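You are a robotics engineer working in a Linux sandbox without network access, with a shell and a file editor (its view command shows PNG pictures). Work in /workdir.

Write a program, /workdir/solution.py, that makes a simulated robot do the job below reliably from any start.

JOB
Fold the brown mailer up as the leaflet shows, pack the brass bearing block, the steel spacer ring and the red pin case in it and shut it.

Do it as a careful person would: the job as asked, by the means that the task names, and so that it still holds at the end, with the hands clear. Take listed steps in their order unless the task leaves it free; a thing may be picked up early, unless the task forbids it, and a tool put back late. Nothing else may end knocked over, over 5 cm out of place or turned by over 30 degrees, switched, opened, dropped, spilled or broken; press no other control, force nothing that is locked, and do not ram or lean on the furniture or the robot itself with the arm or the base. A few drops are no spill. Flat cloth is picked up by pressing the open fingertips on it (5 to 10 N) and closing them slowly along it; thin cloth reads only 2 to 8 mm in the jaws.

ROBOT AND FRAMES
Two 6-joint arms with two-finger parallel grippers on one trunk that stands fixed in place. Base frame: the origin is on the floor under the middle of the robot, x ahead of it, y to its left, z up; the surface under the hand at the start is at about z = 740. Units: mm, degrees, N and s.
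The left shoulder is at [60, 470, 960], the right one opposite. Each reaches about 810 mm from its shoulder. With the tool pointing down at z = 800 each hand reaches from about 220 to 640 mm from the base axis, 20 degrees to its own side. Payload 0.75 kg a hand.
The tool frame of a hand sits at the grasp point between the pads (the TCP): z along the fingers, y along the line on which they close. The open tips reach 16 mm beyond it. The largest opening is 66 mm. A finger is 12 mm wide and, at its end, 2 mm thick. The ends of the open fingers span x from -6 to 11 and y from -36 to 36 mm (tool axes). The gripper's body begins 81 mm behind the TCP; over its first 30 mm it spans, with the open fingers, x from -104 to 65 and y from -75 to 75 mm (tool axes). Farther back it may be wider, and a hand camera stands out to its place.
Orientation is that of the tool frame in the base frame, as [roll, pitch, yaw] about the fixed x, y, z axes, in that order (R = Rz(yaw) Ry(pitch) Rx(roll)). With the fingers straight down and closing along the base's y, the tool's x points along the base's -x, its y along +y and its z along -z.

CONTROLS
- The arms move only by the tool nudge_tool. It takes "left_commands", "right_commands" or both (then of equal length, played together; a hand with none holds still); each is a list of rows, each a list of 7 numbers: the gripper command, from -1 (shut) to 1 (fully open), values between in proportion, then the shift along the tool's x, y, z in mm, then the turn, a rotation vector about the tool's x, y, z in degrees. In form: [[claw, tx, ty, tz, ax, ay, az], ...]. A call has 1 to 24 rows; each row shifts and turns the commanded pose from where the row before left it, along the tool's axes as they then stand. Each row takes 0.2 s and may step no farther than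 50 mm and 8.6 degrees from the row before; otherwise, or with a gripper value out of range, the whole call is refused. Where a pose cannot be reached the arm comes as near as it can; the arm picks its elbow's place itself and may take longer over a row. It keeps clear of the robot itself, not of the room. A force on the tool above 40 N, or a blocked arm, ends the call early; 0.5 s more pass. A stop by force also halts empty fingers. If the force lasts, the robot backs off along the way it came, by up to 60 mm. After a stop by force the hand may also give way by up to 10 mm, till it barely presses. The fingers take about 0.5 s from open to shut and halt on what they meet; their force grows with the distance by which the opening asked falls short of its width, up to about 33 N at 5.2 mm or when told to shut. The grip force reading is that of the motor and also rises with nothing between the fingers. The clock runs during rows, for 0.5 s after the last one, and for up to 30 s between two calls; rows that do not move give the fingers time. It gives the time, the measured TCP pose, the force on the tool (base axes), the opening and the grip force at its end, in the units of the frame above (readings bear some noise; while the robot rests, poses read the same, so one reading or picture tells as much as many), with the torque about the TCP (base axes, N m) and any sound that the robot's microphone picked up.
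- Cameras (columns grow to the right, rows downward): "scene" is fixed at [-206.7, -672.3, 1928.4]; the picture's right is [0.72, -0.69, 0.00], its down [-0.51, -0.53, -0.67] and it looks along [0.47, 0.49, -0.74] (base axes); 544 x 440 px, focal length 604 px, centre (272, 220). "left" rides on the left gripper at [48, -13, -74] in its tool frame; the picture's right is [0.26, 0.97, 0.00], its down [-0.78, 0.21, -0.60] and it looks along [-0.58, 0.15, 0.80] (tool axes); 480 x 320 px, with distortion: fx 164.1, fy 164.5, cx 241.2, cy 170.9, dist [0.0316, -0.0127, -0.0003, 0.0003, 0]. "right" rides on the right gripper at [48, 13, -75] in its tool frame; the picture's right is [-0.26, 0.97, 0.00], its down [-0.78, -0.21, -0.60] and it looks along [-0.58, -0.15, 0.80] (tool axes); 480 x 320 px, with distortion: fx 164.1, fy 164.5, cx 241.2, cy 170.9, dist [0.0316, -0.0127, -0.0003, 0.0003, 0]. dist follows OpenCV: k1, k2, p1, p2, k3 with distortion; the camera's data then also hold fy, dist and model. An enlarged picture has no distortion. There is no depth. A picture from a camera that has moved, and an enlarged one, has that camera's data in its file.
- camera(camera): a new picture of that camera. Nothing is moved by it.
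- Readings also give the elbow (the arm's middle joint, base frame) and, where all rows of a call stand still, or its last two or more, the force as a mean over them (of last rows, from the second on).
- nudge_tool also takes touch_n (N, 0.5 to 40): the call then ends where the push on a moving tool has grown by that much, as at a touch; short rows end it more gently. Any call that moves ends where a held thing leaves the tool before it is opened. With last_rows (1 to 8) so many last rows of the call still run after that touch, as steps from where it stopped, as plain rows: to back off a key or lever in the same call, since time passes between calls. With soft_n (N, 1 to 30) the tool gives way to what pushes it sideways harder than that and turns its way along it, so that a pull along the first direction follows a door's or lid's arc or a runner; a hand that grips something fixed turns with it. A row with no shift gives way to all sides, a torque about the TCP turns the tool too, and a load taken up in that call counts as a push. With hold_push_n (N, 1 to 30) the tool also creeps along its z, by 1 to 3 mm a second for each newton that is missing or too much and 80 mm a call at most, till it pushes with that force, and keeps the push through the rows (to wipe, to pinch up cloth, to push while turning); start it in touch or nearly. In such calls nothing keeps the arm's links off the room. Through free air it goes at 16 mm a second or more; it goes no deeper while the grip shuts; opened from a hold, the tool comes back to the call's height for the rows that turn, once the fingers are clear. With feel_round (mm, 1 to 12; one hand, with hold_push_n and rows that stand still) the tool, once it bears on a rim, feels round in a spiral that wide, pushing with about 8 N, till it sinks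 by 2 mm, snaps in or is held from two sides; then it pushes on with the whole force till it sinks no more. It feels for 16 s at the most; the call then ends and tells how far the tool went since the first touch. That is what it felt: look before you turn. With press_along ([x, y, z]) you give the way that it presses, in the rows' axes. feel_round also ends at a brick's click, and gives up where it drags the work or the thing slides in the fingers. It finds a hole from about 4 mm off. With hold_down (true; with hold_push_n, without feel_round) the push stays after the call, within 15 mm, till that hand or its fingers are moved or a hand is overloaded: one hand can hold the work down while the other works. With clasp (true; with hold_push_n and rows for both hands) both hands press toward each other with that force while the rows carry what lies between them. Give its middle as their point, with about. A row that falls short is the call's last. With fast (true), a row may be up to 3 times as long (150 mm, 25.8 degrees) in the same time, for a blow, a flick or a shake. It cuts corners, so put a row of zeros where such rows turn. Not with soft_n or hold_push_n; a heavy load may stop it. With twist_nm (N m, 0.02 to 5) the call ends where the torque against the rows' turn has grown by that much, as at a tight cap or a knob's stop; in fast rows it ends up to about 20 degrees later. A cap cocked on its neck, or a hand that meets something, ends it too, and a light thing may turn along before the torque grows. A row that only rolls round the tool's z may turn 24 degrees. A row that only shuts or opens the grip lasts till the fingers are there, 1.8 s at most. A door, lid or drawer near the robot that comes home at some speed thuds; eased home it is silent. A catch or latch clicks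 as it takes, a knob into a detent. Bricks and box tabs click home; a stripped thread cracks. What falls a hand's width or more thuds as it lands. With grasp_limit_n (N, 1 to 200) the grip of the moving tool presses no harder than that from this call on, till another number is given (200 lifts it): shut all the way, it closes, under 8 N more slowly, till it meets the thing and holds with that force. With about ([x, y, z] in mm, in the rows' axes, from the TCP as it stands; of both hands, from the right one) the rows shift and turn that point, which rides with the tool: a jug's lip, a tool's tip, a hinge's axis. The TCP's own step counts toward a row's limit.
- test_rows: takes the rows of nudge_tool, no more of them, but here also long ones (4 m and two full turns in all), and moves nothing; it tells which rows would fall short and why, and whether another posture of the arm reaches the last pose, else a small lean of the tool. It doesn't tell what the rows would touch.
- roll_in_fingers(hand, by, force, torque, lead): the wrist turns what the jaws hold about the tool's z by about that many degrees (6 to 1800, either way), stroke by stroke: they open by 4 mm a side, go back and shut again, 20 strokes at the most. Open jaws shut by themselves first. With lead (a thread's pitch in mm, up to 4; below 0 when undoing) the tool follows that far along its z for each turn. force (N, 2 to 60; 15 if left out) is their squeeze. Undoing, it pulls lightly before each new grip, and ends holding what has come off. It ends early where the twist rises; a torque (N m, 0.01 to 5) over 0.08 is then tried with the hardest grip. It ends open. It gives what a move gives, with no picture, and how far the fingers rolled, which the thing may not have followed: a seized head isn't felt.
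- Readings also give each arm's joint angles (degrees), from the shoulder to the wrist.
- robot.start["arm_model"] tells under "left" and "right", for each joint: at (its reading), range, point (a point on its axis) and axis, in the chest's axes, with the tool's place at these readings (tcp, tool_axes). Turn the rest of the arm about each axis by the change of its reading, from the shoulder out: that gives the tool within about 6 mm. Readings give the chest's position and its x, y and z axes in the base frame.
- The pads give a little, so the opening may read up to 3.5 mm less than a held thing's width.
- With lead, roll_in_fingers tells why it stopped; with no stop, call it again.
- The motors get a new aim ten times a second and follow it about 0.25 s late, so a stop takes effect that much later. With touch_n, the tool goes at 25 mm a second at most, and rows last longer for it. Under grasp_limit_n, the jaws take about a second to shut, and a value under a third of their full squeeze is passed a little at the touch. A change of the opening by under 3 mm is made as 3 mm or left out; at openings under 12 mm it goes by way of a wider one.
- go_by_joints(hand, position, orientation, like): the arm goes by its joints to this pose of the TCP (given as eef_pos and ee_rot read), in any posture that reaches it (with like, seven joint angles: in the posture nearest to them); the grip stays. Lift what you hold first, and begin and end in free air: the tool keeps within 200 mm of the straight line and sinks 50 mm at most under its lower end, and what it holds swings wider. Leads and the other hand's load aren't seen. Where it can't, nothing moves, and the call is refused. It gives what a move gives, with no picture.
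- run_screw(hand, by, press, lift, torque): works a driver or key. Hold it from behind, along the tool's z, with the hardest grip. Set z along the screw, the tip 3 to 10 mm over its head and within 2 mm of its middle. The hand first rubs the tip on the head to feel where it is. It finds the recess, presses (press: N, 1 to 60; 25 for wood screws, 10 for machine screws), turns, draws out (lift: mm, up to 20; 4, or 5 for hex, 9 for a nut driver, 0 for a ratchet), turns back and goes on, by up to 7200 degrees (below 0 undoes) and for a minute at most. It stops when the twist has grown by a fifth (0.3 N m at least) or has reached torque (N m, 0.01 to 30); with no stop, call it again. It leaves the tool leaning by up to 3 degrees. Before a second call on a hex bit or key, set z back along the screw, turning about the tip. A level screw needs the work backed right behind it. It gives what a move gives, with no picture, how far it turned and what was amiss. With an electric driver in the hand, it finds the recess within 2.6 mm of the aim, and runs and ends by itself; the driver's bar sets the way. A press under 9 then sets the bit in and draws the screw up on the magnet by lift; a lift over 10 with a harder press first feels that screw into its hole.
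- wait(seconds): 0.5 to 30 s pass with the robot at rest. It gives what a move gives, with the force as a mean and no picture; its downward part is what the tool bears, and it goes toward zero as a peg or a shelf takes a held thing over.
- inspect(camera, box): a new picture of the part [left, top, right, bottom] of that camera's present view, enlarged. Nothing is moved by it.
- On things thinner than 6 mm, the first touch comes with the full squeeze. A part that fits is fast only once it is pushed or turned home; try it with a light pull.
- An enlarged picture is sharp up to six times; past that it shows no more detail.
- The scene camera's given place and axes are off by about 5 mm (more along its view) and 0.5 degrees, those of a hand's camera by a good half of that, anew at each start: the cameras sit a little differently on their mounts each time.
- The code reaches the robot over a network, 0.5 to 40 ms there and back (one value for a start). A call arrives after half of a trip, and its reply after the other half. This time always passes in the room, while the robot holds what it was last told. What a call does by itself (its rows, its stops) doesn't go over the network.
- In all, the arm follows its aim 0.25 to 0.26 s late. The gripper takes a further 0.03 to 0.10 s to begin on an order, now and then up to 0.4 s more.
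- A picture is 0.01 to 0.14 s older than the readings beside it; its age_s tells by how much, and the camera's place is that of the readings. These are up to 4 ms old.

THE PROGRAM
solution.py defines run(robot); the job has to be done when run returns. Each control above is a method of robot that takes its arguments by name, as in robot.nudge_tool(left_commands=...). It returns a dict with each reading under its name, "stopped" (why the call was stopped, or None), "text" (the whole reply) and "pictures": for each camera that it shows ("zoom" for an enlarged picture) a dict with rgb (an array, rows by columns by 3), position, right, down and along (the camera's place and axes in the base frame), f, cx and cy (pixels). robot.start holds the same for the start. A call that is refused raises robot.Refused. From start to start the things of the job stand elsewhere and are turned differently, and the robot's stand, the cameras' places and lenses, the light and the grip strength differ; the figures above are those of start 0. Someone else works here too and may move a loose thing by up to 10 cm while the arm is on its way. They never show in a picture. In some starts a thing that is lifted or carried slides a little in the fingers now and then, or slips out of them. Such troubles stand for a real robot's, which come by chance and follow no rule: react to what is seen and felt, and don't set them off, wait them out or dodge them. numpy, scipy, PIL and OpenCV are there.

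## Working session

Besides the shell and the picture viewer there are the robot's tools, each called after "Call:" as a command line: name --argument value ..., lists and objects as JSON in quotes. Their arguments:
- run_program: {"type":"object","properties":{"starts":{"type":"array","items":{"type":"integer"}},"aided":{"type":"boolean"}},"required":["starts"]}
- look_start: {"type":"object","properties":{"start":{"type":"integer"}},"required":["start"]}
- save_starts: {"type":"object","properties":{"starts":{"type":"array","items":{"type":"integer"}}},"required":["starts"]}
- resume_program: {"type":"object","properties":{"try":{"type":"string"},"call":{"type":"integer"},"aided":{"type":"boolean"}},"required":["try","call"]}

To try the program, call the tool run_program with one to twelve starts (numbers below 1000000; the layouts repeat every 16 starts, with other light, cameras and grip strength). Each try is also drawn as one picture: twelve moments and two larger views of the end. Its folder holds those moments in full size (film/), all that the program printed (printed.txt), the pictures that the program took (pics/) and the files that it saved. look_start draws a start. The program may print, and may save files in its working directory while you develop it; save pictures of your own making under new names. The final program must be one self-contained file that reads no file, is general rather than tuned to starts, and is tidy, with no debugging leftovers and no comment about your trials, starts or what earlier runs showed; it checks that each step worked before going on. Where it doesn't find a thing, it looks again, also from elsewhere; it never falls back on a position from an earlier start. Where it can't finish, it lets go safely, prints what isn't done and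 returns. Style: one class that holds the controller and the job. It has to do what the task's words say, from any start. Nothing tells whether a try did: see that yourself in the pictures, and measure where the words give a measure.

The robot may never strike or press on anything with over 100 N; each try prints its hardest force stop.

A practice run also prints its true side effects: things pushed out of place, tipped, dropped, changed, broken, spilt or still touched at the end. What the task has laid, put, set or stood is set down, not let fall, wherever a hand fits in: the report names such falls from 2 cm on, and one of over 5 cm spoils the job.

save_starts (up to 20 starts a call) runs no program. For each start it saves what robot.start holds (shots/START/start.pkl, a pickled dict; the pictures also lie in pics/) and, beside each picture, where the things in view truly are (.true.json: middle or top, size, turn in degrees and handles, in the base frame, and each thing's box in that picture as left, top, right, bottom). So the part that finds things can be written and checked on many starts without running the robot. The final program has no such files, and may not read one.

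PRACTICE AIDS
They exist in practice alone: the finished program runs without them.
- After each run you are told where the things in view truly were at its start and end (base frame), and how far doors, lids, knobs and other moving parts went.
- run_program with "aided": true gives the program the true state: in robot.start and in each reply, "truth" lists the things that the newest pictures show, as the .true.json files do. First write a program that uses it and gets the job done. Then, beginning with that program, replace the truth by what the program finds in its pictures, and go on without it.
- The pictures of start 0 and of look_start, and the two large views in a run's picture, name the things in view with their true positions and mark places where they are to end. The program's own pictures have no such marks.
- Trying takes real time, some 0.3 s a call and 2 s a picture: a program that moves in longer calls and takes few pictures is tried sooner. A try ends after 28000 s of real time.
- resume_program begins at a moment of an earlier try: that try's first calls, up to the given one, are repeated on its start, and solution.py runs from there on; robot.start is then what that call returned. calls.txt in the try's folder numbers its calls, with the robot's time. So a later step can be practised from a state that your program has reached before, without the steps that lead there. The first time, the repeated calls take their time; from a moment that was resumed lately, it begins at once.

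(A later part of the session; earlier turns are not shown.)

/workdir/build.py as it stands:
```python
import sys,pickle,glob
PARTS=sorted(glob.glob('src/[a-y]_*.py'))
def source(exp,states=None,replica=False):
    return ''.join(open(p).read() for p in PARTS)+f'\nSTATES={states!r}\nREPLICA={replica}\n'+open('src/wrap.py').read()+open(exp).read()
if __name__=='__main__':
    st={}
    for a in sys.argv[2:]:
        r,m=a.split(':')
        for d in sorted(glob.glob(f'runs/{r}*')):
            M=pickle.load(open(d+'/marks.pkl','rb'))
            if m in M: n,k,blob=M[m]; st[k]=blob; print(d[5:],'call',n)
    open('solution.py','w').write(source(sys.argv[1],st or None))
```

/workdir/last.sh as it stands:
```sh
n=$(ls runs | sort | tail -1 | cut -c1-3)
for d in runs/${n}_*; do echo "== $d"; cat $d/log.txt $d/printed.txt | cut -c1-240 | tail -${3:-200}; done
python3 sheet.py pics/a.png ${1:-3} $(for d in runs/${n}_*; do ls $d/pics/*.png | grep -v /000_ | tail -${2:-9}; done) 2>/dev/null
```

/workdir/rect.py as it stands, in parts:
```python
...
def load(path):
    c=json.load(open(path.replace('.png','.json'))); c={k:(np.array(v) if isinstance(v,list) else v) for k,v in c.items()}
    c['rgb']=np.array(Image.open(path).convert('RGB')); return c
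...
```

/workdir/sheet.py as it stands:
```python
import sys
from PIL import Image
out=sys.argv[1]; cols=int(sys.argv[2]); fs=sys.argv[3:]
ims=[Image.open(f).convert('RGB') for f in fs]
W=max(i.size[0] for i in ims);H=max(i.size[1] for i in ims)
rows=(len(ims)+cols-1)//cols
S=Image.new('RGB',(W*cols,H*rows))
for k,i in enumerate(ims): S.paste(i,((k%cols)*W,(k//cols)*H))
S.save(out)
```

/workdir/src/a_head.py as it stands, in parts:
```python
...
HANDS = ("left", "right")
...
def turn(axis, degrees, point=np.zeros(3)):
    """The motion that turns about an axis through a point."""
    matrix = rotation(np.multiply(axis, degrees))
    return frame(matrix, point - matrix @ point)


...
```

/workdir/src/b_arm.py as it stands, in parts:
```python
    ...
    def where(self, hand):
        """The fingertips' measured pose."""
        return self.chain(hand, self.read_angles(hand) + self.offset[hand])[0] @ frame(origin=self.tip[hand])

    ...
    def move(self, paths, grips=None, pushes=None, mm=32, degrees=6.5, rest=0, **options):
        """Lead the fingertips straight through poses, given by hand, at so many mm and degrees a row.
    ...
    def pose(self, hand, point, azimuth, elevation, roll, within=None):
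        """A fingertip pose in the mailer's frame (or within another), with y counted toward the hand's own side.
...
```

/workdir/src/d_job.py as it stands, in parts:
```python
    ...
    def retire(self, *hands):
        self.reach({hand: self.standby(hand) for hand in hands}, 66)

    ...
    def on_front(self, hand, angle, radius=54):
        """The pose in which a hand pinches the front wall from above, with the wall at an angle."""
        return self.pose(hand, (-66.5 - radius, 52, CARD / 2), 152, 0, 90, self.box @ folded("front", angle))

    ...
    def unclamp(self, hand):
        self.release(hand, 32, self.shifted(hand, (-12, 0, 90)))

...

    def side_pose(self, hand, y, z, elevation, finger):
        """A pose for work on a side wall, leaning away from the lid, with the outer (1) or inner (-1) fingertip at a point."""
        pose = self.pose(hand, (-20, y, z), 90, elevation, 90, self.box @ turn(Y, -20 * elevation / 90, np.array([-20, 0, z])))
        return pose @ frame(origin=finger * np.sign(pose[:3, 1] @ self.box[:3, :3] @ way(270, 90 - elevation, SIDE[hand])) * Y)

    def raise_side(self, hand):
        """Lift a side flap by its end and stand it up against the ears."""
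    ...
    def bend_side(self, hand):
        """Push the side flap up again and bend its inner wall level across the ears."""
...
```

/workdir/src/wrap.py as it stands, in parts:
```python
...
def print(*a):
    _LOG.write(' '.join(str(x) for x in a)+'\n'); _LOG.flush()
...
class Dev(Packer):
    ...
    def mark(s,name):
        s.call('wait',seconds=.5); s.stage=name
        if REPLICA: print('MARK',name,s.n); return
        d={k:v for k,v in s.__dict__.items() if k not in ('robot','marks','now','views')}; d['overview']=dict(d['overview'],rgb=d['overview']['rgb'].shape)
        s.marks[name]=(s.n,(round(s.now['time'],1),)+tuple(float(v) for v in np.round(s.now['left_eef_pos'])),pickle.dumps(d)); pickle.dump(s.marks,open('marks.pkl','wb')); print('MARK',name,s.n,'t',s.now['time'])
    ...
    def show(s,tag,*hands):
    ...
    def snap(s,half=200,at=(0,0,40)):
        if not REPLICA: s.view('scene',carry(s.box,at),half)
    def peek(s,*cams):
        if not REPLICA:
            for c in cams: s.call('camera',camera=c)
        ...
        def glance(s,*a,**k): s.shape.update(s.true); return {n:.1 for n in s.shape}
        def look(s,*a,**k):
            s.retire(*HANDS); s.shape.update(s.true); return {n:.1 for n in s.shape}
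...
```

```bash
cd /workdir; for r in 029 030 031 032 033; do echo == $r; cat runs/${r}_start0/log.txt | cut -c1-220; done; python3 - <<'E'
import json
t=json.load(open('/workdir/shots/0/pics/000_scene.true.json'))
for x in t['things']: print(x)
print({k:v for k,v in t.items() if k!='things'})
E
```

```text
== 029
208 front ear l[-33 74 14] e[4. 1.7 0.2] f[-7 6 4] box(-4,-2,-1) F85 B70 lfe136 lbe78 lw8 rfe80 rbe79
211 done      box(-4,-2,-1) F85 B70 lfe82 lbe78 lw8 rfe80 rbe79
216 front ear l[-34 72 13] e[2.8 0.2 -0.9] f[-7 7 4] box(-4,-2,-1) F85 B70 lfe138 lbe78 lw8 rfe80 rbe79
219 done      box(-4,-2,-1) F85 B70 lfe84 lbe78 lw8 rfe80 rbe79
224 front ear l[-34 73 14] e[2.8 1. -0.2] f[-7 6 4] box(-4,-2,-1) F85 B70 lfe137 lbe78 lw8 rfe80 rbe79
227 done      box(-4,-2,-1) F85 B70 lfe84 lbe78 lw8 rfe80 rbe79
229 later     box(-4,-2,-1) F85 B70 lfe84 lbe78 lw8 rfe80 rbe79
time 476.4
== 030
224 flat      l[-15 90 83] e[5.1 2.6 2.7] f[-4 10 5] g66 box(-2,-2,-1) F85 B70 lfe92 lbe96 lw8 lO90 lT37 lI51 rfe80 rbe79
230 fit x 448(+3~0) y -4(+2~0) yaw -1(-0~0) B 69(-1~0) F 87(+2~1)
230 all       box(-3,-2,0) F85 B70 lfe90 lbe95 lw8 lO90 lT37 lI52 rfe80 rbe79
237 lid       r[65 -79 151] e[1.2 0.8 2. ] f[7 3 4] g2 box(-6,-4,-1) lid3 lbe90
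MARK G 238 t 405.2
240 66        l[-17 89 78] e[2.7 -0.6 3.7] f[-5 8 2] g66 box(-6,-4,-1) lT42 lI53
242 60        l[-16 84 64] e[3.5 -3.8 4.1] f[-2 3 4] g62 box(-6,-4,-1) F84 lT49 lI60
244 48        l[-19 87 49] e[1.4 -2.1 2.7] f[1 -2 5] g48 box(-6,-4,-1) lT58 lI73
246 35        l[-21 92 35] e[-0.8 -2.4 0.3] f[-1 1 4] g36 box(-6,-4,-1) lO88 lI92
248 23        l[-20 96 31] e[0.1 -4.2 0.5] f[3 -4 3] g23 box(-5,-4,-1) lI105
250 shut      l[-20 101 29] e[-0.3 -3.7 -0.2] f[7 -11 -1] g8 box(-5,-5,-1) lO90 lT60 lI119
251 down      l[-20 101 29] e[0.4 -0.2 0.1] f[-4 6 20] g8 box(-5,-5,-1) 
258 fit x 447(+4~0) y -8(+1~0) yaw -2(+0~0) B 90(+1~0) F 85(+2~1)
258 all       box(-4,-1,-0) F83 B89 lfe90 lbe90 lw8 lO90 lT61 lI119 rfe80 rbe79
MARK H 259 t 425.8
264 edge      l[-19 105 28] e[0.2 0.1 -0.6] f[-1 8 15] g8 r[-20 -228  6] e[0.4 -4. -1.5] f[-1 -10 -2] g66 box(-3,-2,1) lid1
266 pried     l[-19 105 28] e[0.3 -0.6 -0.8] f[-4 9 15] g8 r[-26 -184  95] e[-6.3 11.1 0.7] f[2 0 -6] g66 box(-3,-2,1) rT4
270 fit x 447(+2~0) y -9(+1~0) yaw -1(+0~0) rO 3(+3~1) rT -1(-5~2)
271 scoop     r[-24 -207  30] e[0.3 -1.7 -0.6] f[-6 -2 4] g66 box(-2,-1,-0) rO3 rT8 rI4
272 up        r[-22 -71 145] e[2.2 -1.2 0.2] f[-7 -7 2] g66 box(-2,-1,-0) rfe90 rO90 rT14 rI8
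277 fit x 449(+4~0) y -8(+1~0) yaw -1(+0~0) rO 46(-44~1) rT 7(+1~1)
279 flat      r[-15 -90 83] e[5. -2.9 3. ] f[-6 -9 3] g65 box(-4,-1,-0) B87 rbe90 rT68 rI17
281 66        r[-14 -90 80] e[5.5 0.4 5.7] f[-4 -7 4] g66 box(-4,-1,-0) rT70 rI20
283 60        r[-15 -86 66] e[5.1 1.9 5.8] f[-2 -4 6] g60 box(-4,-1,-0) rT74 rI32
285 48        r[-19 -88 50] e[1. 1.4 4.1] f[2 1 6] g48 box(-4,-1,-0) rT78 rI50
287 35        r[-20 -93 38] e[0.2 1.9 2.7] f[1 2 6] g33 box(-4,-1,-0) rT80 rI70
289 23        r[-20 -98 32] e[-0.2 2.7 1.6] f[3 5 2] g23 box(-4,-1,-0) rI83
291 shut      r[-20 -103  32] e[0.2 2.1 3.2] f[7 10 1] g8 box(-4,-1,-0) rT69 rI111
292 down      r[-20 -103  32] e[-0.5 -0.1 -0.5] f[1 2 16] g8 box(-4,-1,-0) 
   NOTE 293 left hand out of reach, approached as far as the arm can row 1 (row 1: the arm can't take that pose from this posture; short by 0.0 mm and 4.0 degrees)
last):
  File "solution.py", line 924, in run
    try: experiment(b)
         ~~~~~~~~~~^^^
  File "solution.py", line 946, in experiment
    for h in HANDS: b.unclamp(h)
                    ~~~~~~~~~^^^
  File "solution.py", line 779, in unclamp
    self.release(hand, 32, self.shifted(hand, (-12, 0, 90)))
    ~~~~~~~~~~~~^^^^^^^^^^^^^^^^^^^^^^^^^^^^^^^^^^^^^^^^^^^^
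  File "solution.py", line 773, in release
    self.move({hand: [self.aim[hand]] * 3 + list(path)}, {hand: opening}, pushes={hand: [bearing] * 2 + [0 * Z] * (1 + len(path))})
    ~~~~~~~~~^^^^^^^^^^^^^^^^^^^^^^^^^^^^^^^^^^^^^^^^^^^^^^^^^^^^^^^^^^^^^^^^^^^^^^^^^^^^^^^^^^^^^^^^^^^^^^^^^^^^^^^^^^^^^^^^^^^^^^
  File "solution.py", line 289, in move
    raise Trouble(f"a move was stopped: {stop}")
<run_path>.Trouble: a move was stopped: row 1 (row 1: the arm can't take that pose from this posture; short by 0.0 mm and 4.0 degrees)

time 470.6
== 031
241 all       l[-20 96 29] e[0.5 -4.9 1.5] f[3 -6 2] g23 box(-6,-4,-1) F82 B89 lid3 lfe90 lbe90 lw8 lO90 lT47 lI118 rfe80 rbe79
243 4N        l[-22 101 27] e[-2. -3.5 -2.6] f[5 -9 0] g12 box(-7,-4,-1) lT53 lI122
4.7 11.8
245 z24       l[-21 102 26] e[-0.8 -2.8 1.6] f[-4 1 6] g11 box(-6,-3,-1) lT56
3.0 11.3
247 z18       l[-21 102 20] e[-0.6 -2.7 1.8] f[-2 1 6] g11 box(-6,-3,-1) lI121
2.8 11.1
249 z12       l[-19 103 14] e[0.7 -1.9 2.4] f[-5 5 6] g9 box(-6,-4,-1) lT60
3.7 9.3
252 open      l[-19 103 15] e[0.7 -2.3 2.6] f[2 -1 -1] g20 box(-6,-4,-1) lT56 lI118
254 up        l[-23 105 29] e[-3.3 -0.2 -5.2] f[1 -3 -5] g20 box(-6,-3,-2) lT54 lI120
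256 9N        l[-23 105 31] e[-3. -0.4 -3.4] f[2 -5 0] g9 box(-6,-2,-2) tilt2 lT60
258 z28       l[-21 104 27] e[-1.2 -0.9 -0.6] f[-1 -1 6] g9 box(-4,-3,-2) 
9.3 8.7
260 z20       l[-19 104 26] e[0.8 -1.3 6.5] f[-5 4 14] g9 box(-3,-3,-2) 
9.5 8.7
262 z12       l[-17 103 20] e[2.5 -1.7 8.5] f[-5 4 16] g9 box(-3,-3,-2) 
10.3 9.0
264 open      l[-18 102 20] e[2.4 -2.6 8.4] f[1 -2 -1] g30 box(-3,-3,-2) lT54 lI114
time 426.2
== 032
241 all       l[-19 97 33] e[0.7 -3.5 1.3] f[4 -8 0] g21 box(-6,-5,-1) F83 B88 lid3 lfe90 lbe90 lw8 lO90 lT54 lI111 rfe80 rbe79
243 5N        l[-21 102 31] e[-1. -2.9 -0.7] f[4 -7 0] g8 box(-6,-5,-1) lT58 lI122
250 fit x 447(+3~0) y -5(+1~0) yaw -2(+0~0) B 89(+1~0) F 83(+0~1)
250 free      l[-20 104 33] e[-0.5 -1.  0.7] f[2 -4 0] g8 box(-3,-1,-0) lid1
257 clamp     r[-68 -54 50] e[-3.3 -1.5 -5.7] f[2 4 12] g4 box(-0,2,1) lT60 lI120
258 F90       l[-17 107 34] e[2. 2.1 2. ] f[2 -2 -3] g8 box(-0,2,1) 
MARK K 259 t 439.0
261 z26       l[-17 106 31] e[2.8 1.1 5. ] f[-4 3 12] g8 box(-0,-0,1) 
25.0 8.1
263 z20       l[-15 105 31] e[4.6 0.2 10.8] f[-4 4 18] g8 box(1,-1,-0) 
25.4 8.1
265 z14       l[-14 104 32] e[6.4 -0.5 17.5] f[-9 8 25] g8 box(2,-2,-0) 
25.3 8.1
267 open      l[-15 103 31] e[5.3 -1.9 17.4] f[0 0 -1] g20 box(1,-2,-0) F85 lT55 lI116
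269 up        l[-20 106 32] e[-0.2 0.5 -2.4] f[2 -3 -7] g20 box(-1,-1,1) F88 lI119
271 9N        l[-21 105 32] e[-0.6 -0. -1.7] f[6 -7 -1] g8 box(-1,-1,1) lT59
273 z28       l[-19 104 33] e[1.4 -0.8 4.6] f[-9 9 12] g8 box(-0,-2,-0) 
12.8 8.4
275 z20       l[-16 103 31] e[3.7 -1.5 10.9] f[-7 7 18] g9 box(-0,-3,-0) 
13.9 8.8
277 z12       l[-14 104 25] e[5.7 -1.5 12.8] f[-7 6 20] g9 box(-0,-3,-0) lT61
13.9 8.9
279 open      l[-14 103 25] e[5.7 -2.2 12.5] f[1 -2 0] g31 box(-0,-3,-0) lT54 lI114
time 453.9
== 033
265 edge      l[-19 105 29] e[0.1 -0.6 -0.1] f[-2 8 15] g8 r[-20 -228  6] e[0. -3.8 -1.5] f[-3 -11 -2] g66 box(-3,-2,1) lid1
267 pried     l[-18 104 28] e[0.7 -1.1 -0.3] f[0 6 14] g8 r[-26 -185  96] e[-6. 10.9 1.4] f[2 0 -6] g66 box(-2,-2,1) rT4
271 fit x 448(+3~0) y -9(+1~0) yaw -1(-0~0) rO 0(+0~1) rT 3(-1~2)
272 scoop     r[-24 -207  30] e[0.2 -1.8 -1.1] f[-5 -3 5] g66 box(-3,-1,0) rO3 rT9 rI2
273 up        r[-21 -71 145] e[3.2 -2.  0.8] f[-8 -6 2] g66 box(-3,-1,0) rfe90 rO90 rT15 rI6
278 fit x 449(+4~0) y -8(+2~0) yaw -1(+0~0) rO 46(-44~1) rT 6(-1~1)
280 flat      r[-14 -89 84] e[5.8 -2.  3.6] f[-4 -9 4] g65 box(-4,-2,-0) B87 rbe90 rT68 rI16
282 all       r[-20 -99 37] e[-0.5 2.  1.1] f[7 9 -5] g26 box(-4,-1,-0) F84 B87 lfe90 lbe90 lw8 lO90 lT61 lI118 rfe90 rbe90 rO90 rT72 rI91
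MARK K 283 t 464.9
285 16        r[-20 -101  36] e[-0.2 2.7 3.3] f[5 8 -3] g14 box(-4,-1,-0) rI102
287 3N        r[-19 -101  30] e[0.6 4. 6.3] f[-3 -2 8] g13 box(-4,-1,-0) rI104
5.2 13.4
289 z16       r[-18 -101  22] e[1.6 3.7 6.4] f[-1 0 8] g14 box(-4,-1,-0) 
3.6 13.9
291 open      r[-20 -104  17] e[-0.2 1.  0.7] f[0 0 4] g20 box(-4,-1,-0) rT69 rI106
293 up        r[-21 -101  61] e[-0.7 4.5 3.3] f[2 4 -6] g20 box(-4,-2,-0) rT58 rI98
295 10N       r[-20 -103  63] e[0.1 2.3 4.9] f[2 3 -1] g9 box(-4,-2,-0) rT60 rI119
297 z45       r[-15 -103  55] e[4.8 1.9 10. ] f[-6 -5 13] g9 box(-2,-1,1) 
9.1 8.9
299 z35       r[-13 -102  48] e[6.7 2.7 12.7] f[-1 -1 14] g9 box(-2,-1,1) 
9.6 9.0
301 open      r[-16 -106  36] e[3.7 -1.5 0.8] f[-1 -2 4] g30 box(-2,-1,1) rI109
time 480.2
{'name': 'brown mailer', 'centre': [324.0, 143.0, 741.0], 'size': [216.0, 133.0, 3.0], 'yaw': -124.0, 'tilt': 0, 'foot_top_z': [740.0, 743.0], 'box': [175, 226, 236, 299]}
{'name': 'brass bearing block', 'centre': [541.0, -389.0, 748.0], 'size': [70.0, 34.0, 16.0], 'yaw': 105.0, 'tilt': 0, 'foot_top_z': [740.0, 756.0], 'box': [414, 329, 448, 355]}
{'name': 'brown mailer inside', 'top': [327.0, 141.0, 743.0], 'size': [172.0, 106.0], 'yaw': -124.0}
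{'name': 'steel spacer ring', 'centre': [658.0, 450.0, 748.0], 'size': [50.0, 50.0, 16.0], 'yaw': 159.0, 'tilt': 0, 'foot_top_z': [740.0, 756.0], 'box': [218, 135, 235, 149]}
{'name': 'red pin case', 'centre': [645.0, 238.0, 749.0], 'size': [92.0, 18.0, 18.0], 'yaw': -63.0, 'tilt': 0, 'foot_top_z': [740.0, 758.0], 'box': [259, 172, 288, 187]}
{'name': 'brown mailer right back ear', 'centre': [331.0, -26.0, 741.0], 'handles': [[314.0, -44.0, 741.0]], 'moves': 'turns', 'axis': [-0.83, 0.56, 0.0], 'pivot': [350.0, -2.0, 741.0], 'now': 0.0, 'shut_open': [90.0, 0.0], 'box': [237, 290, 250, 312]}
{'name': 'brown mailer right lid wing', 'centre': [423.0, -76.0, 741.0], 'handles': [[418.0, -107.0, 741.0]], 'moves': 'turns', 'axis': [-0.83, 0.56, 0.0], 'pivot': [436.0, -52.0, 741.0], 'now': 0.0, 'shut_open': [90.0, 0.0], 'box': [310, 278, 315, 293]}
{'name': 'brown mailer right outer wall', 'centre': [242.0, 23.0, 741.0], 'moves': 'turns', 'axis': [-0.83, 0.56, 0.0], 'pivot': [263.0, 54.0, 741.0], 'now': -0.0, 'shut_open': [90.0, 0.0], 'box': [182, 292, 240, 322]}
{'name': 'brown mailer back wall', 'centre': [409.0, 85.0, 741.0], 'moves': 'turns', 'axis': [-0.56, -0.83, 0.0], 'pivot': [379.0, 106.0, 741.0], 'now': -0.0, 'shut_open': [90.0, 0.0], 'box': [227, 225, 255, 291]}
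{'name': 'brown mailer right wall top', 'centre': [219.0, -9.0, 741.0], 'moves': 'turns', 'axis': [-0.83, 0.56, 0.0], 'pivot': [221.0, -7.0, 741.0], 'now': 0.0, 'shut_open': [90.0, 0.0], 'box': [205, 318, 239, 324]}
{'name': 'brown mailer lid', 'centre': [492.0, 28.0, 741.0], 'moves': 'turns', 'axis': [-0.56, -0.83, 0.0], 'pivot': [439.0, 64.0, 741.0], 'now': -0.0, 'shut_open': [90.0, 0.0], 'box': [274, 220, 318, 279]}
{'name': 'brown mailer right inner wall', 'centre': [197.0, -42.0, 741.0], 'handles': [[181.0, -65.0, 741.0]], 'moves': 'turns', 'axis': [-0.83, 0.56, 0.0], 'pivot': [217.0, -12.0, 741.0], 'now': 0.0, 'shut_open': [90.0, 0.0], 'box': [207, 320, 241, 350]}
{'name': 'brown mailer left front ear', 'centre': [316.0, 312.0, 741.0], 'handles': [[333.0, 330.0, 741.0]], 'moves': 'turns', 'axis': [0.83, -0.56, 0.0], 'pivot': [297.0, 288.0, 741.0], 'now': -0.0, 'shut_open': [90.0, 0.0], 'box': [148, 216, 175, 236]}
{'name': 'brown mailer left outer wall', 'centre': [406.0, 263.0, 741.0], 'moves': 'turns', 'axis': [0.83, -0.56, 0.0], 'pivot': [385.0, 232.0, 741.0], 'now': 0.0, 'shut_open': [90.0, 0.0], 'box': [174, 207, 227, 232]}
{'name': 'brown mailer left wall top', 'centre': [428.0, 296.0, 741.0], 'moves': 'turns', 'axis': [0.83, -0.56, 0.0], 'pivot': [426.0, 293.0, 741.0], 'now': 0.0, 'shut_open': [90.0, 0.0], 'box': [175, 205, 221, 212]}
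{'name': 'brown mailer left inner wall', 'centre': [450.0, 328.0, 741.0], 'handles': [[466.0, 351.0, 741.0]], 'moves': 'turns', 'axis': [0.83, -0.56, 0.0], 'pivot': [430.0, 298.0, 741.0], 'now': 0.0, 'shut_open': [90.0, 0.0], 'box': [175, 187, 222, 210]}
{'time_s': 0.0}
```

View /workdir/runs/033_start0/film.png

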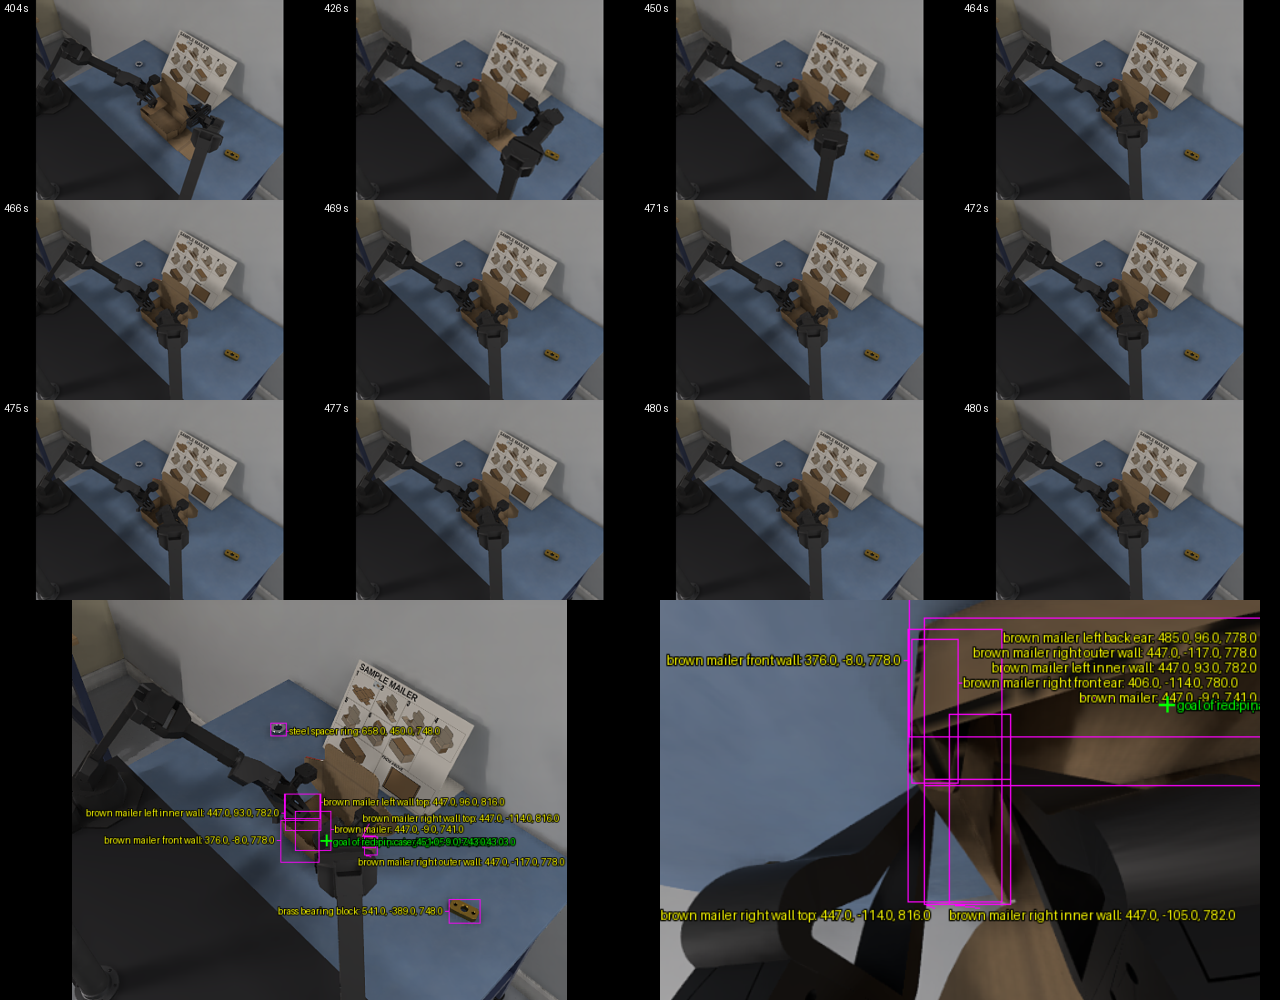

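```bash
cd /workdir; cat > dev/x4.py <<'E'
def experiment(b):
    hand='right'; b.peek('scene')
    def S(t): b.peek('scene'); b.show(t,hand)
    if b.stage<'L':
        b.move({'right': b.on_front('right',93)}); b.move({'right':b.aim['right']},{'left':0},rest=3,grasp_limit_n=200); b.peek('scene'); b.show('all',*HANDS)
        b.unclamp('right'); b.retire('right'); b.glance('right',front=4,back=4); b.show('all')
        b.raise_side('right'); b.glance('right',**{'right outer':10,'right top':8}); b.bend_side('right'); b.mark('L')
    for y,z,o,e in ((123, 74, 66,90), (118, 60, 60,90), (113, 46, 48,92), (113, 38, 38,96)):
        b.move({hand: b.side_pose(hand, y, z, e, o / 2)}, {hand: [o]}, mm=5); S(f'{o}')
    b.mark('M')
    for y,z,o in ((84,28,34),(90,26,29),(95,25,24)):
        b.move({hand: b.side_pose(hand, y, z, 100, -o / 2)}, {hand: [o]}, mm=2); S(f'{o}')
    b.move({hand: b.side_pose(hand, 101, 24, 100, -9)}, {hand: 0}, mm=2, rest=4, grasp_limit_n=8); S('8N'); print(b.now['right_gripper_force'],b.now['right_grip_width'])
    b.move({hand: b.side_pose(hand, 101, 14, 100, -9)}, mm=2); S('z14')
    b.move({},{hand:45},rest=3); S('open'); b.snap(150)
E
python3 build.py dev/x4.py 032:K
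```

```text
032_start0 call 259
```

Call:
resume_program --try "032_start0" --call 259 --aided true

```text
start 0: the program ran to its end; ended at 503 s after 53 calls; force stops 0; side effects: sample box right inner is still touched; sample box left side is still touched; sample box left inner is still touched; picture: runs/034_start0/film.png
truly, at the start (base frame, mm): brown mailer middle [324.0, 143.0, 741.0], turned -124.0 degrees; brass bearing block middle [541.0, -389.0, 748.0], turned 105.0 degrees; brown mailer inside top [327.0, 141.0, 743.0], turned -124.0 degrees; steel spacer ring middle [658.0, 450.0, 748.0], turned 159.0 degrees; red pin case middle [645.0, 238.0, 749.0], turned -63.0 degrees; brown mailer right back ear middle [331.0, -26.0, 741.0], turned to 0.0 degrees (shut 90.0, open 0.0); brown mailer right lid wing middle [423.0, -76.0, 741.0], turned to 0.0 degrees (shut 90.0, open 0.0); brown mailer right outer wall middle [242.0, 23.0, 741.0], turned to -0.0 degrees (shut 90.0, open 0.0); brown mailer back wall middle [409.0, 85.0, 741.0], turned to -0.0 degrees (shut 90.0, open 0.0); brown mailer right wall top middle [219.0, -9.0, 741.0], turned to 0.0 degrees (shut 90.0, open 0.0); brown mailer lid middle [492.0, 28.0, 741.0], turned to -0.0 degrees (shut 90.0, open 0.0); brown mailer right inner wall middle [197.0, -42.0, 741.0], turned to 0.0 degrees (shut 90.0, open 0.0); brown mailer left front ear middle [316.0, 312.0, 741.0], turned to -0.0 degrees (shut 90.0, open 0.0); brown mailer left outer wall middle [406.0, 263.0, 741.0], turned to 0.0 degrees (shut 90.0, open 0.0); brown mailer left wall top middle [428.0, 296.0, 741.0], turned to 0.0 degrees (shut 90.0, open 0.0); brown mailer left inner wall middle [450.0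, 328.0, 741.0], turned to 0.0 degrees (shut 90.0, open 0.0)
truly, at the end (base frame, mm): brown mailer middle [445.0, -4.0, 743.0], turned -91.0 degrees; brass bearing block middle [541.0, -389.0, 748.0], turned 105.0 degrees; steel spacer ring middle [658.0, 450.0, 748.0], turned 159.0 degrees; red pin case middle [645.0, 238.0, 749.0], turned -63.0 degrees; brown mailer right front ear middle [403.0, -109.0, 780.0], turned to 89.5 degrees (shut 90.0, open 0.0); brown mailer left front ear middle [407.0, 101.0, 783.0], turned to 90.0 degrees (shut 90.0, open 0.0); brown mailer right outer wall middle [443.0, -114.0, 778.0], turned to 89.1 degrees (shut 90.0, open 0.0); brown mailer left inner wall middle [447.0, 97.0, 785.0], turned to 119.4 degrees (shut 90.0, open 0.0); brown mailer left outer wall middle [447.0, 103.0, 781.0], turned to 90.3 degrees (shut 90.0, open 0.0); brown mailer right inner wall middle [443.0, -99.0, 781.0], turned to 88.0 degrees (shut 90.0, open 0.0); brown mailer left wall top middle [447.0, 99.0, 819.0], turned to 60.2 degrees (shut 90.0, open 0.0); brown mailer right wall top middle [443.0, -111.0, 815.0], turned to 79.5 degrees (shut 90.0, open 0.0); brown mailer right back ear middle [481.0, -111.0, 778.0], turned to 89.5 degrees (shut 90.0, open 0.0); brown mailer left back ear middle [485.0, 99.0, 781.0], turned to 90.0 degrees (shut 90.0, open 0.0); brown mailer front wall middle [375.0, -3.0, 779.0], turned to 84.1 degrees (shut 90.0, open 0.0); brown mailer left lid wing middle [516.0, 116.0, 883.0], turned to 8.1 degrees (shut 90.0, open 0.0)
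truly, parts that move: brown mailer right back ear turns from 90 (shut) to 0 (open) degrees: 0 at the start, 0 to 90 on the way, 89.5 at the end; brown mailer right lid wing turns from 90 (shut) to 0 (open) degrees: 0 at the start, 0 to 0.1 on the way, 0.1 at the end; brown mailer right outer wall turns from 90 (shut) to 0 (open) degrees: -0 at the start, -0 to 90.3 on the way, 89.1 at the end; brown mailer back wall turns from 90 (shut) to 0 (open) degrees: -0 at the start, -0 to 88.6 on the way, 87.4 at the end; brown mailer right wall top turns from 90 (shut) to 0 (open) degrees: 0 at the start, 0 to 86.5 on the way, 79.5 at the end; brown mailer lid turns from 90 (shut) to 0 (open) degrees: -0 at the start, -0 to 3 on the way, 0.8 at the end; brown mailer right inner wall turns from 90 (shut) to 0 (open) degrees: 0 at the start, -0.4 to 95.2 on the way, 88 at the end; brown mailer left front ear turns from 90 (shut) to 0 (open) degrees: -0 at the start, -0 to 90 on the way, 90 at the end
```

```bash
cd /workdir; bash last.sh 3 3
```

```text
== runs/034_start0
263 all       l[-16 108 35] e[3.3 3.1 2.9] f[1 0 0] g8 r[-64 -53 56] e[-0.2 -0.6 0.3] f[-2 -3 -5] g3 box(1,2,1) tilt2 F83 B89 lfe90 lbe90 lw8 lO90 lT60 lI119 rfe80 rbe79
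269 fit x 452(+4~0) y -1(+2~0) yaw -1(-0~0) F 85(+2~0) B 87(-2~0)
269 all       box(-4,-2,0) tilt2 F83 B88 lfe90 lbe90 lw8 lO90 lT60 lI120 rfe80 rbe79
274 edge      l[-24 100 37] e[-0.1 -1.7 4.5] f[-6 13 0] g8 r[-16 -229  7] e[4. -4.7 0.2] f[-4 -11 -1] g66 box(-10,-6,-1) tilt3 rO2
276 pried     l[-26 93 37] e[-2.6 -8.2 5.4] f[-1 3 -1] g8 r[-23 -189  97] e[-2.5 6.2 2.8] f[1 -2 -5] g66 box(-15,-13,-2) tilt2 rO17 rT34 rI15
280 fit x 447(+6~0) y -4(+3~0) yaw -3(-1~0) rO 3(+2~1) rT 6(-5~2)
281 scoop     r[-23 -207  32] e[0.5 -1.8 0.9] f[-6 -3 4] g66 box(-6,-4,1) tilt3 rO3 rT13 rI0
282 up        r[-20 -72 145] e[3.5 -2.7 0.1] f[-7 -7 1] g66 box(-3,-1,1) tilt3 rfe89 rO89 rT22 rI5
287 fit x 450(+6~0) y -0(+3~0) yaw -1(+1~0) rO 41(-48~1) rT 14(+1~1)
289 flat      r[-16 -89 84] e[3.2 -2.1 3.7] f[-6 -10  5] g66 box(-5,-3,0) tilt3 rbe90 rO90 rT72 rI15
MARK L 290 t 487.7
292 66        r[-17 -89 79] e[3.3 0.8 5.2] f[-4 -8 3] g66 box(-5,-3,0) tilt3 rT76 rI18
294 60        r[-16 -86 66] e[3.8 1.8 5.9] f[-5 -8 4] g59 box(-5,-3,0) tilt2 rT79 rI31
296 48        r[-18 -88 51] e[2. 0.8 6.1] f[-5 -6 4] g48 box(-5,-3,0) tilt2 rT81 rI48
298 38        r[-18 -92 41] e[1.3 2.4 4.7] f[-4 -7 5] g38 box(-4,-2,0) rT83 rI63
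MARK M 299 t 494.2
301 34        r[-20 -99 35] e[1.5 1.9 4.3] f[-4 -7 3] g35 box(-4,-3,0) rT86 rI72
303 29        r[-21 -102  30] e[-0.3 2.  1.3] f[6 8 2] g27 box(-5,-3,-1) rI79
305 24        r[-22 -102  30] e[-1.  4.8 2.6] f[5 10 -1] g24 box(-5,-3,0) rT80 rI87
307 8N        r[-22 -104  30] e[-1.8 5.5 4.7] f[4 8 -3] g21 box(-5,-5,0) rT75 rI95
5.4 21.2
309 z14       r[-21 -105  26] e[-0.  5.3 11. ] f[-7 -6 15] g22 box(-5,-4,0) 
311 open      r[-20 -110  16] e[0.9 -0.  0.6] f[1 3 3] g45 box(-5,-4,0) rT80 rI88
time 503.2
```

```bash
cd /workdir; cat > dev/x4.py <<'E'
def experiment(b):
    hand='right'; b.peek('scene')
    def S(t): b.peek('scene'); b.show(t,hand); print('    grip',b.now['right_gripper_force'],b.now['right_grip_width'])
    path=((84,28,34),(90,24,29),(95,20,24))
    b.move({hand: [b.side_pose(hand, y, z, 100, -o / 2) for y,z,o in path]}, {hand: [p[2] for p in path]}, mm=3,grasp_limit_n=200); S('24')
    b.move({hand: b.side_pose(hand, 103, 20, 100, -9)}, {hand: 0}, mm=2, rest=4, grasp_limit_n=12); S('12N')
    b.move({hand: b.aim[hand]}, rest=4, grasp_limit_n=18); S('18N')
    b.move({hand: b.aim[hand]}, rest=4, grasp_limit_n=200); S('33N')
    b.move({hand: b.side_pose(hand, 103, 8, 100, -9)}, mm=2); S('z8')
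    b.move({hand: b.side_pose(hand, 103, 18, 100, -9)}, mm=2)
    b.move({},{hand:45},rest=3); S('open'); b.snap(150)
E
python3 build.py dev/x4.py 034:M
```

```text
034_start0 call 299
```

Call:
resume_program --try "034_start0" --call 299 --aided true

```text
start 0: the program ran to its end; ended at 506 s after 15 calls; force stops 0; side effects: sample box right inner is still touched; sample box left side is still touched; sample box left inner is still touched; picture: runs/035_start0/film.png
truly, at the start (base frame, mm): brown mailer middle [324.0, 143.0, 741.0], turned -124.0 degrees; brass bearing block middle [541.0, -389.0, 748.0], turned 105.0 degrees; brown mailer inside top [327.0, 141.0, 743.0], turned -124.0 degrees; steel spacer ring middle [658.0, 450.0, 748.0], turned 159.0 degrees; red pin case middle [645.0, 238.0, 749.0], turned -63.0 degrees; brown mailer right back ear middle [331.0, -26.0, 741.0], turned to 0.0 degrees (shut 90.0, open 0.0); brown mailer right lid wing middle [423.0, -76.0, 741.0], turned to 0.0 degrees (shut 90.0, open 0.0); brown mailer right outer wall middle [242.0, 23.0, 741.0], turned to -0.0 degrees (shut 90.0, open 0.0); brown mailer back wall middle [409.0, 85.0, 741.0], turned to -0.0 degrees (shut 90.0, open 0.0); brown mailer right wall top middle [219.0, -9.0, 741.0], turned to 0.0 degrees (shut 90.0, open 0.0); brown mailer lid middle [492.0, 28.0, 741.0], turned to -0.0 degrees (shut 90.0, open 0.0); brown mailer right inner wall middle [197.0, -42.0, 741.0], turned to 0.0 degrees (shut 90.0, open 0.0); brown mailer left front ear middle [316.0, 312.0, 741.0], turned to -0.0 degrees (shut 90.0, open 0.0); brown mailer left outer wall middle [406.0, 263.0, 741.0], turned to 0.0 degrees (shut 90.0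, open 0.0); brown mailer left wall top middle [428.0, 296.0, 741.0], turned to 0.0 degrees (shut 90.0, open 0.0); brown mailer left inner wall middle [450.0, 328.0, 741.0], turned to 0.0 degrees (shut 90.0, open 0.0)
truly, at the end (base frame, mm): brown mailer middle [446.0, -1.0, 742.0], turned -91.0 degrees; brass bearing block middle [541.0, -389.0, 748.0], turned 105.0 degrees; brown mailer inside top [450.0, -1.0, 743.0], turned -91.0 degrees; steel spacer ring middle [658.0, 450.0, 748.0], turned 159.0 degrees; red pin case middle [645.0, 238.0, 749.0], turned -63.0 degrees; brown mailer right front ear middle [404.0, -105.0, 780.0], turned to 89.5 degrees (shut 90.0, open 0.0); brown mailer left front ear middle [409.0, 105.0, 781.0], turned to 90.0 degrees (shut 90.0, open 0.0); brown mailer left inner wall middle [449.0, 101.0, 783.0], turned to 119.3 degrees (shut 90.0, open 0.0); brown mailer right outer wall middle [444.0, -110.0, 778.0], turned to 89.1 degrees (shut 90.0, open 0.0); brown mailer left outer wall middle [449.0, 107.0, 779.0], turned to 90.3 degrees (shut 90.0, open 0.0); brown mailer right inner wall middle [444.0, -95.0, 783.0], turned to 98.5 degrees (shut 90.0, open 0.0); brown mailer left wall top middle [449.0, 104.0, 817.0], turned to 60.3 degrees (shut 90.0, open 0.0); brown mailer right wall top middle [444.0, -107.0, 816.0], turned to 67.2 degrees (shut 90.0, open 0.0); brown mailer left back ear middle [487.0, 103.0, 779.0], turned to 90.0 degrees (shut 90.0, open 0.0); brown mailer right back ear middle [482.0, -107.0, 778.0], turned to 89.5 degrees (shut 90.0, open 0.0); brown mailer front wall middle [376.0, 1.0, 778.0], turned to 84.1 degrees (shut 90.0, open 0.0)
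truly, parts that move: brown mailer right back ear turns from 90 (shut) to 0 (open) degrees: 0 at the start, 0 to 90 on the way, 89.5 at the end; brown mailer right lid wing turns from 90 (shut) to 0 (open) degrees: 0 at the start, 0 to 0.1 on the way, 0.1 at the end; brown mailer right outer wall turns from 90 (shut) to 0 (open) degrees: -0 at the start, -0 to 90.4 on the way, 89.1 at the end; brown mailer back wall turns from 90 (shut) to 0 (open) degrees: -0 at the start, -0 to 88.6 on the way, 87.4 at the end; brown mailer right wall top turns from 90 (shut) to 0 (open) degrees: 0 at the start, 0 to 82.9 on the way, 67.2 at the end; brown mailer lid turns from 90 (shut) to 0 (open) degrees: -0 at the start, -0 to 0.9 on the way, 0.8 at the end; brown mailer right inner wall turns from 90 (shut) to 0 (open) degrees: 0 at the start, -0.4 to 112 on the way, 98.5 at the end; brown mailer left front ear turns from 90 (shut) to 0 (open) degrees: -0 at the start, -0 to 90 on the way, 90 at the end
```

```bash
cd /workdir; bash last.sh 3 3
```

```text
== runs/035_start0
302 24        r[-20 -100  30] e[0.5 6.4 8.4] f[2 7 10] g25 box(-4,-2,0) rfe91 rI83
    grip 5.4 24.8
304 12N       r[-22 -104  30] e[-1.5 7.6 8.8] f[0 4 0] g21 box(-6,-5,-1) rT75 rI95
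    grip 9.9 20.6
306 18N       r[-21 -106  32] e[-0.6 5.9 10.1] f[0 4 1] g12 box(-4,-3,-1) rT70 rI110
    grip 17.6 11.7
308 33N       r[-21 -105  32] e[-0.8 7.1 10.7] f[-3 -1 1] g11 box(-4,-2,-1) 
    grip 33.2 10.6
310 z8        r[-20 -102  31] e[0.9 9.8 21.1] f[-10 -12 25] g10 box(-2,1,-1) 
    grip 33.2 10.3
313 open      r[-19 -108  31] e[1.2 3.7 11.1] f[1 3 1] g45 box(-4,-1,0) rfe90 rT67 rI98
    grip 0.3 45.1
time 506.2
```

```bash
cd /workdir; python3 - <<'E'
import re
s=open('src/d_job.py').read()
s=s.replace('''def side_pose(self, hand, y, z, elevation, finger):''','''def side_pose(self, hand, y, z, elevation, finger, x=-20):''')
s=s.replace('''pose = self.pose(hand, (-20, y, z), 90, elevation, 90, self.box @ turn(Y, -20 * elevation / 90, np.array([-20, 0, z])))''','''pose = self.pose(hand, (x, y, z), 90, elevation, 90, self.box @ turn(Y, -20 * min(1, elevation / 90), np.array([x, 0, z])))''')
open('src/d_job.py','w').write(s)
E
cat > dev/x4.py <<'E'
def experiment(b):
    hand='right'; b.peek('scene')
    def S(t):
        b.peek('scene'); b.show(t,hand); print('    grip',b.now['right_gripper_force'],b.now['right_grip_width'],[b.true['right '+n] for n in ('outer','top','inner')],b.true['front'],b.true['back'])
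    P=lambda y,z,e,f=0: b.side_pose(hand,y,z,e,f,-8)
    path=((88,32,34),(96,30,22))
    b.move({hand: [P(y, z, 88, -o / 2) for y,z,o in path]}, {hand: [p[2] for p in path]}, mm=3,grasp_limit_n=200); S('22')
    b.move({hand: P(106, 32, 84)}, {hand: 0}, mm=2, rest=4); S('33N'); b.mark('N')
    b.move({hand: P(107, 28, 94)}, degrees=2); S('e94')
    b.move({hand: P(107, 26, 104)}, degrees=2); S('e104')
    b.move({hand: P(107, 30, 95)}, rest=8, grasp_limit_n=3); S('3N')
    b.move({hand: P(107, 16, 95)}, mm=2); S('z16')
    b.move({hand: P(107, 16, 95)}, rest=8, grasp_limit_n=1.5); S('1.5N')
    b.move({},{hand:45},rest=3); S('open'); b.snap(150)
E
python3 build.py dev/x4.py 034:M
```

```text
034_start0 call 299
```

Call:
resume_program --try "034_start0" --call 299 --aided true

```text
start 0: the program ran to its end; ended at 504 s after 11 calls; force stops 0; side effects: sample box right side is still touched; sample box right inner is still touched; sample box left side is still touched; sample box left inner is still touched; picture: runs/036_start0/film.png
truly, at the start (base frame, mm): brown mailer middle [324.0, 143.0, 741.0], turned -124.0 degrees; brass bearing block middle [541.0, -389.0, 748.0], turned 105.0 degrees; brown mailer inside top [327.0, 141.0, 743.0], turned -124.0 degrees; steel spacer ring middle [658.0, 450.0, 748.0], turned 159.0 degrees; red pin case middle [645.0, 238.0, 749.0], turned -63.0 degrees; brown mailer right back ear middle [331.0, -26.0, 741.0], turned to 0.0 degrees (shut 90.0, open 0.0); brown mailer right lid wing middle [423.0, -76.0, 741.0], turned to 0.0 degrees (shut 90.0, open 0.0); brown mailer right outer wall middle [242.0, 23.0, 741.0], turned to -0.0 degrees (shut 90.0, open 0.0); brown mailer back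 wall middle [409.0, 85.0, 741.0], turned to -0.0 degrees (shut 90.0, open 0.0); brown mailer right wall top middle [219.0, -9.0, 741.0], turned to 0.0 degrees (shut 90.0, open 0.0); brown mailer lid middle [492.0, 28.0, 741.0], turned to -0.0 degrees (shut 90.0, open 0.0); brown mailer right inner wall middle [197.0, -42.0, 741.0], turned to 0.0 degrees (shut 90.0, open 0.0); brown mailer left front ear middle [316.0, 312.0, 741.0], turned to -0.0 degrees (shut 90.0, open 0.0); brown mailer left outer wall middle [406.0, 263.0, 741.0], turned to 0.0 degrees (shut 90.0, open 0.0); brown mailer left wall top middle [428.0, 296.0, 741.0], turned to 0.0 degrees (shut 90.0, open 0.0); brown mailer left inner wall middle [450.0, 328.0, 741.0], turned to 0.0 degrees (shut 90.0, open 0.0)
truly, at the end (base frame, mm): brown mailer middle [448.0, -2.0, 742.0], turned -91.0 degrees; brass bearing block middle [541.0, -389.0, 748.0], turned 105.0 degrees; brown mailer inside top [452.0, -2.0, 744.0], turned -91.0 degrees; steel spacer ring middle [658.0, 450.0, 748.0], turned 159.0 degrees; red pin case middle [645.0, 238.0, 749.0], turned -63.0 degrees; brown mailer right inner wall middle [446.0, -104.0, 781.0], turned to 100.6 degrees (shut 90.0, open 0.0); brown mailer left front ear middle [409.0, 104.0, 780.0], turned to 90.0 degrees (shut 90.0, open 0.0); brown mailer right outer wall middle [446.0, -110.0, 779.0], turned to 89.9 degrees (shut 90.0, open 0.0); brown mailer left inner wall middle [449.0, 100.0, 782.0], turned to 119.4 degrees (shut 90.0, open 0.0); brown mailer right front ear middle [406.0, -106.0, 780.0], turned to 89.6 degrees (shut 90.0, open 0.0); brown mailer left outer wall middle [449.0, 106.0, 779.0], turned to 90.3 degrees (shut 90.0, open 0.0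); brown mailer right wall top middle [446.0, -107.0, 816.0], turned to 79.7 degrees (shut 90.0, open 0.0); brown mailer left wall top middle [449.0, 103.0, 817.0], turned to 60.2 degrees (shut 90.0, open 0.0); brown mailer front wall middle [378.0, -1.0, 778.0], turned to 84.1 degrees (shut 90.0, open 0.0); brown mailer right lid wing middle [518.0, -127.0, 881.0], turned to 0.1 degrees (shut 90.0, open 0.0); brown mailer left lid wing middle [518.0, 122.0, 881.0], turned to 8.1 degrees (shut 90.0, open 0.0)
truly, parts that move: brown mailer right back ear turns from 90 (shut) to 0 (open) degrees: 0 at the start, 0 to 0 on the way, 0 at the end; brown mailer right lid wing turns from 90 (shut) to 0 (open) degrees: 0 at the start, 0 to 0.1 on the way, 0.1 at the end; brown mailer right outer wall turns from 90 (shut) to 0 (open) degrees: -0 at the start, -0 to 90.4 on the way, 89.9 at the end; brown mailer back wall turns from 90 (shut) to 0 (open) degrees: -0 at the start, -0 to 87.4 on the way, 87.4 at the end; brown mailer right wall top turns from 90 (shut) to 0 (open) degrees: 0 at the start, 0 to 85.8 on the way, 79.7 at the end; brown mailer lid turns from 90 (shut) to 0 (open) degrees: -0 at the start, -0 to -0 on the way, -0 at the end; brown mailer right inner wall turns from 90 (shut) to 0 (open) degrees: 0 at the start, 0 to 111.9 on the way, 100.6 at the end; brown mailer left front ear turns from 90 (shut) to 0 (open) degrees: -0 at the start, -0 to 90 on the way, 90 at the end
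```

```bash
cd /workdir; bash last.sh 3 3
```

```text
== runs/036_start0
302 22        r[-13 -102  32] e[-5.6 4.8 2. ] f[3 10 -4] g23 box(-3,-4,1) rT86 rI81
    grip 0.8 22.8 [89.1, 85.8, 80.9] 84.1 87.4
304 33N       r[-10 -105  34] e[-2.4 1.1 1.8] f[5 9 -1] g9 box(-1,-2,1) rT68 rI112
    grip 32.7 8.7 [90.0, 68.1, 111.9] 84.1 87.4
MARK N 305 t 498.9
307 e94       r[-9 -103  33] e[-1.  3.9 4.9] f[-7 -9 5] g9 box(1,-1,1) rT74 rI106
    grip 32.6 8.8 [90.3, 74.5, 105.7] 84.1 87.4
   HEARD 308  [[1.0, 0.0, 0.0], [0.0, 1.0, 0.0], [0.0, 0.0, 1.0]] | heard: click, click
   NOTE 308 heard click, click
309 e104      r[-10 -97 37] e[-1.7 10.3 11. ] f[-8 -11 10] g13 box(2,6,-1) rT80 rI100
    grip 33.0 12.8 [90.4, 79.9, 100.4] 84.1 87.4
STOPPED stopped in row 4 (right hand): the held thing left the tool; the commanded pose is now the measured one
Traceback (most recent call last):
  File "solution.py", line 928, in run
    try: experiment(b)
         ~~~~~~~~~~^^^
  File "solution.py", line 942, in experiment
    b.move({hand: P(107, 30, 95)}, rest=8, grasp_limit_n=3); S('3N')
    ~~~~~~^^^^^^^^^^^^^^^^^^^^^^^^^^^^^^^^^^^^^^^^^^^^^^^^^
  File "solution.py", line 289, in move
    raise Trouble(f"a move was stopped: {stop}")
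<run_path>.Trouble: a move was stopped: stopped in row 4 (right hand): the held thing left the tool; the commanded pose is now the measured one

time 504.0
```

```bash
cd /workdir
cat > dev/x4.py <<'E'
def experiment(b):
    hand='right'; b.peek('scene')
    def S(t):
        b.peek('scene'); b.show(t,hand); print('    grip',b.now[hand+'_gripper_force'],b.now[hand+'_grip_width'],[b.true[hand+' '+n] for n in ('outer','top','inner')],b.true['front'],b.true['back'])
    P=lambda y,z,e,f=0: b.side_pose(hand,y,z,e,f,-8)
    b.move({hand: P(101, 30, 105)}, pushes={hand:-6*Z}, degrees=2); S('e105')
    b.move({hand: P(101, 30, 115)}, pushes={hand:-6*Z}, degrees=2); S('e115')
    b.move({hand: P(105, 34, 92)},{hand:30},rest=2); S('open')
    b.move({hand: P(105, 32, 90)},{hand:0},rest=3); b.move({hand:b.where(hand)},pushes={hand:-8*Z}); S('hold')
    hand='left'
    b.move({hand: b.where(hand)}); S('l')
    for e in (100,110,120):
        b.move({hand: b.side_pose(hand,104,32,e,0,-16)}, pushes={hand:-6*Z}, degrees=2); S(f'e{e}')
    b.move({hand: P(105, 36, 92)},{hand:30},rest=2); S('open')
    b.move({hand: P(105, 100, 90)}); b.move({},{hand:0},rest=2)
    b.move({hand: P(104, 77, 90)},mm=6); b.move({hand: P(104, 76, 90)},pushes={hand:-10*Z}); S('press')
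    b.move({hand: P(105, 100, 90)}); S('up')
    b.move({},{'right':30},rest=2); b.move({'right':b.side_pose('right',105,110,90,0,-8)}); b.look(front=5,back=5); b.snap(200); b.show('all'); b.mark('P')
E
python3 build.py dev/x4.py 036:N
```

```text
036_start0 call 305
```

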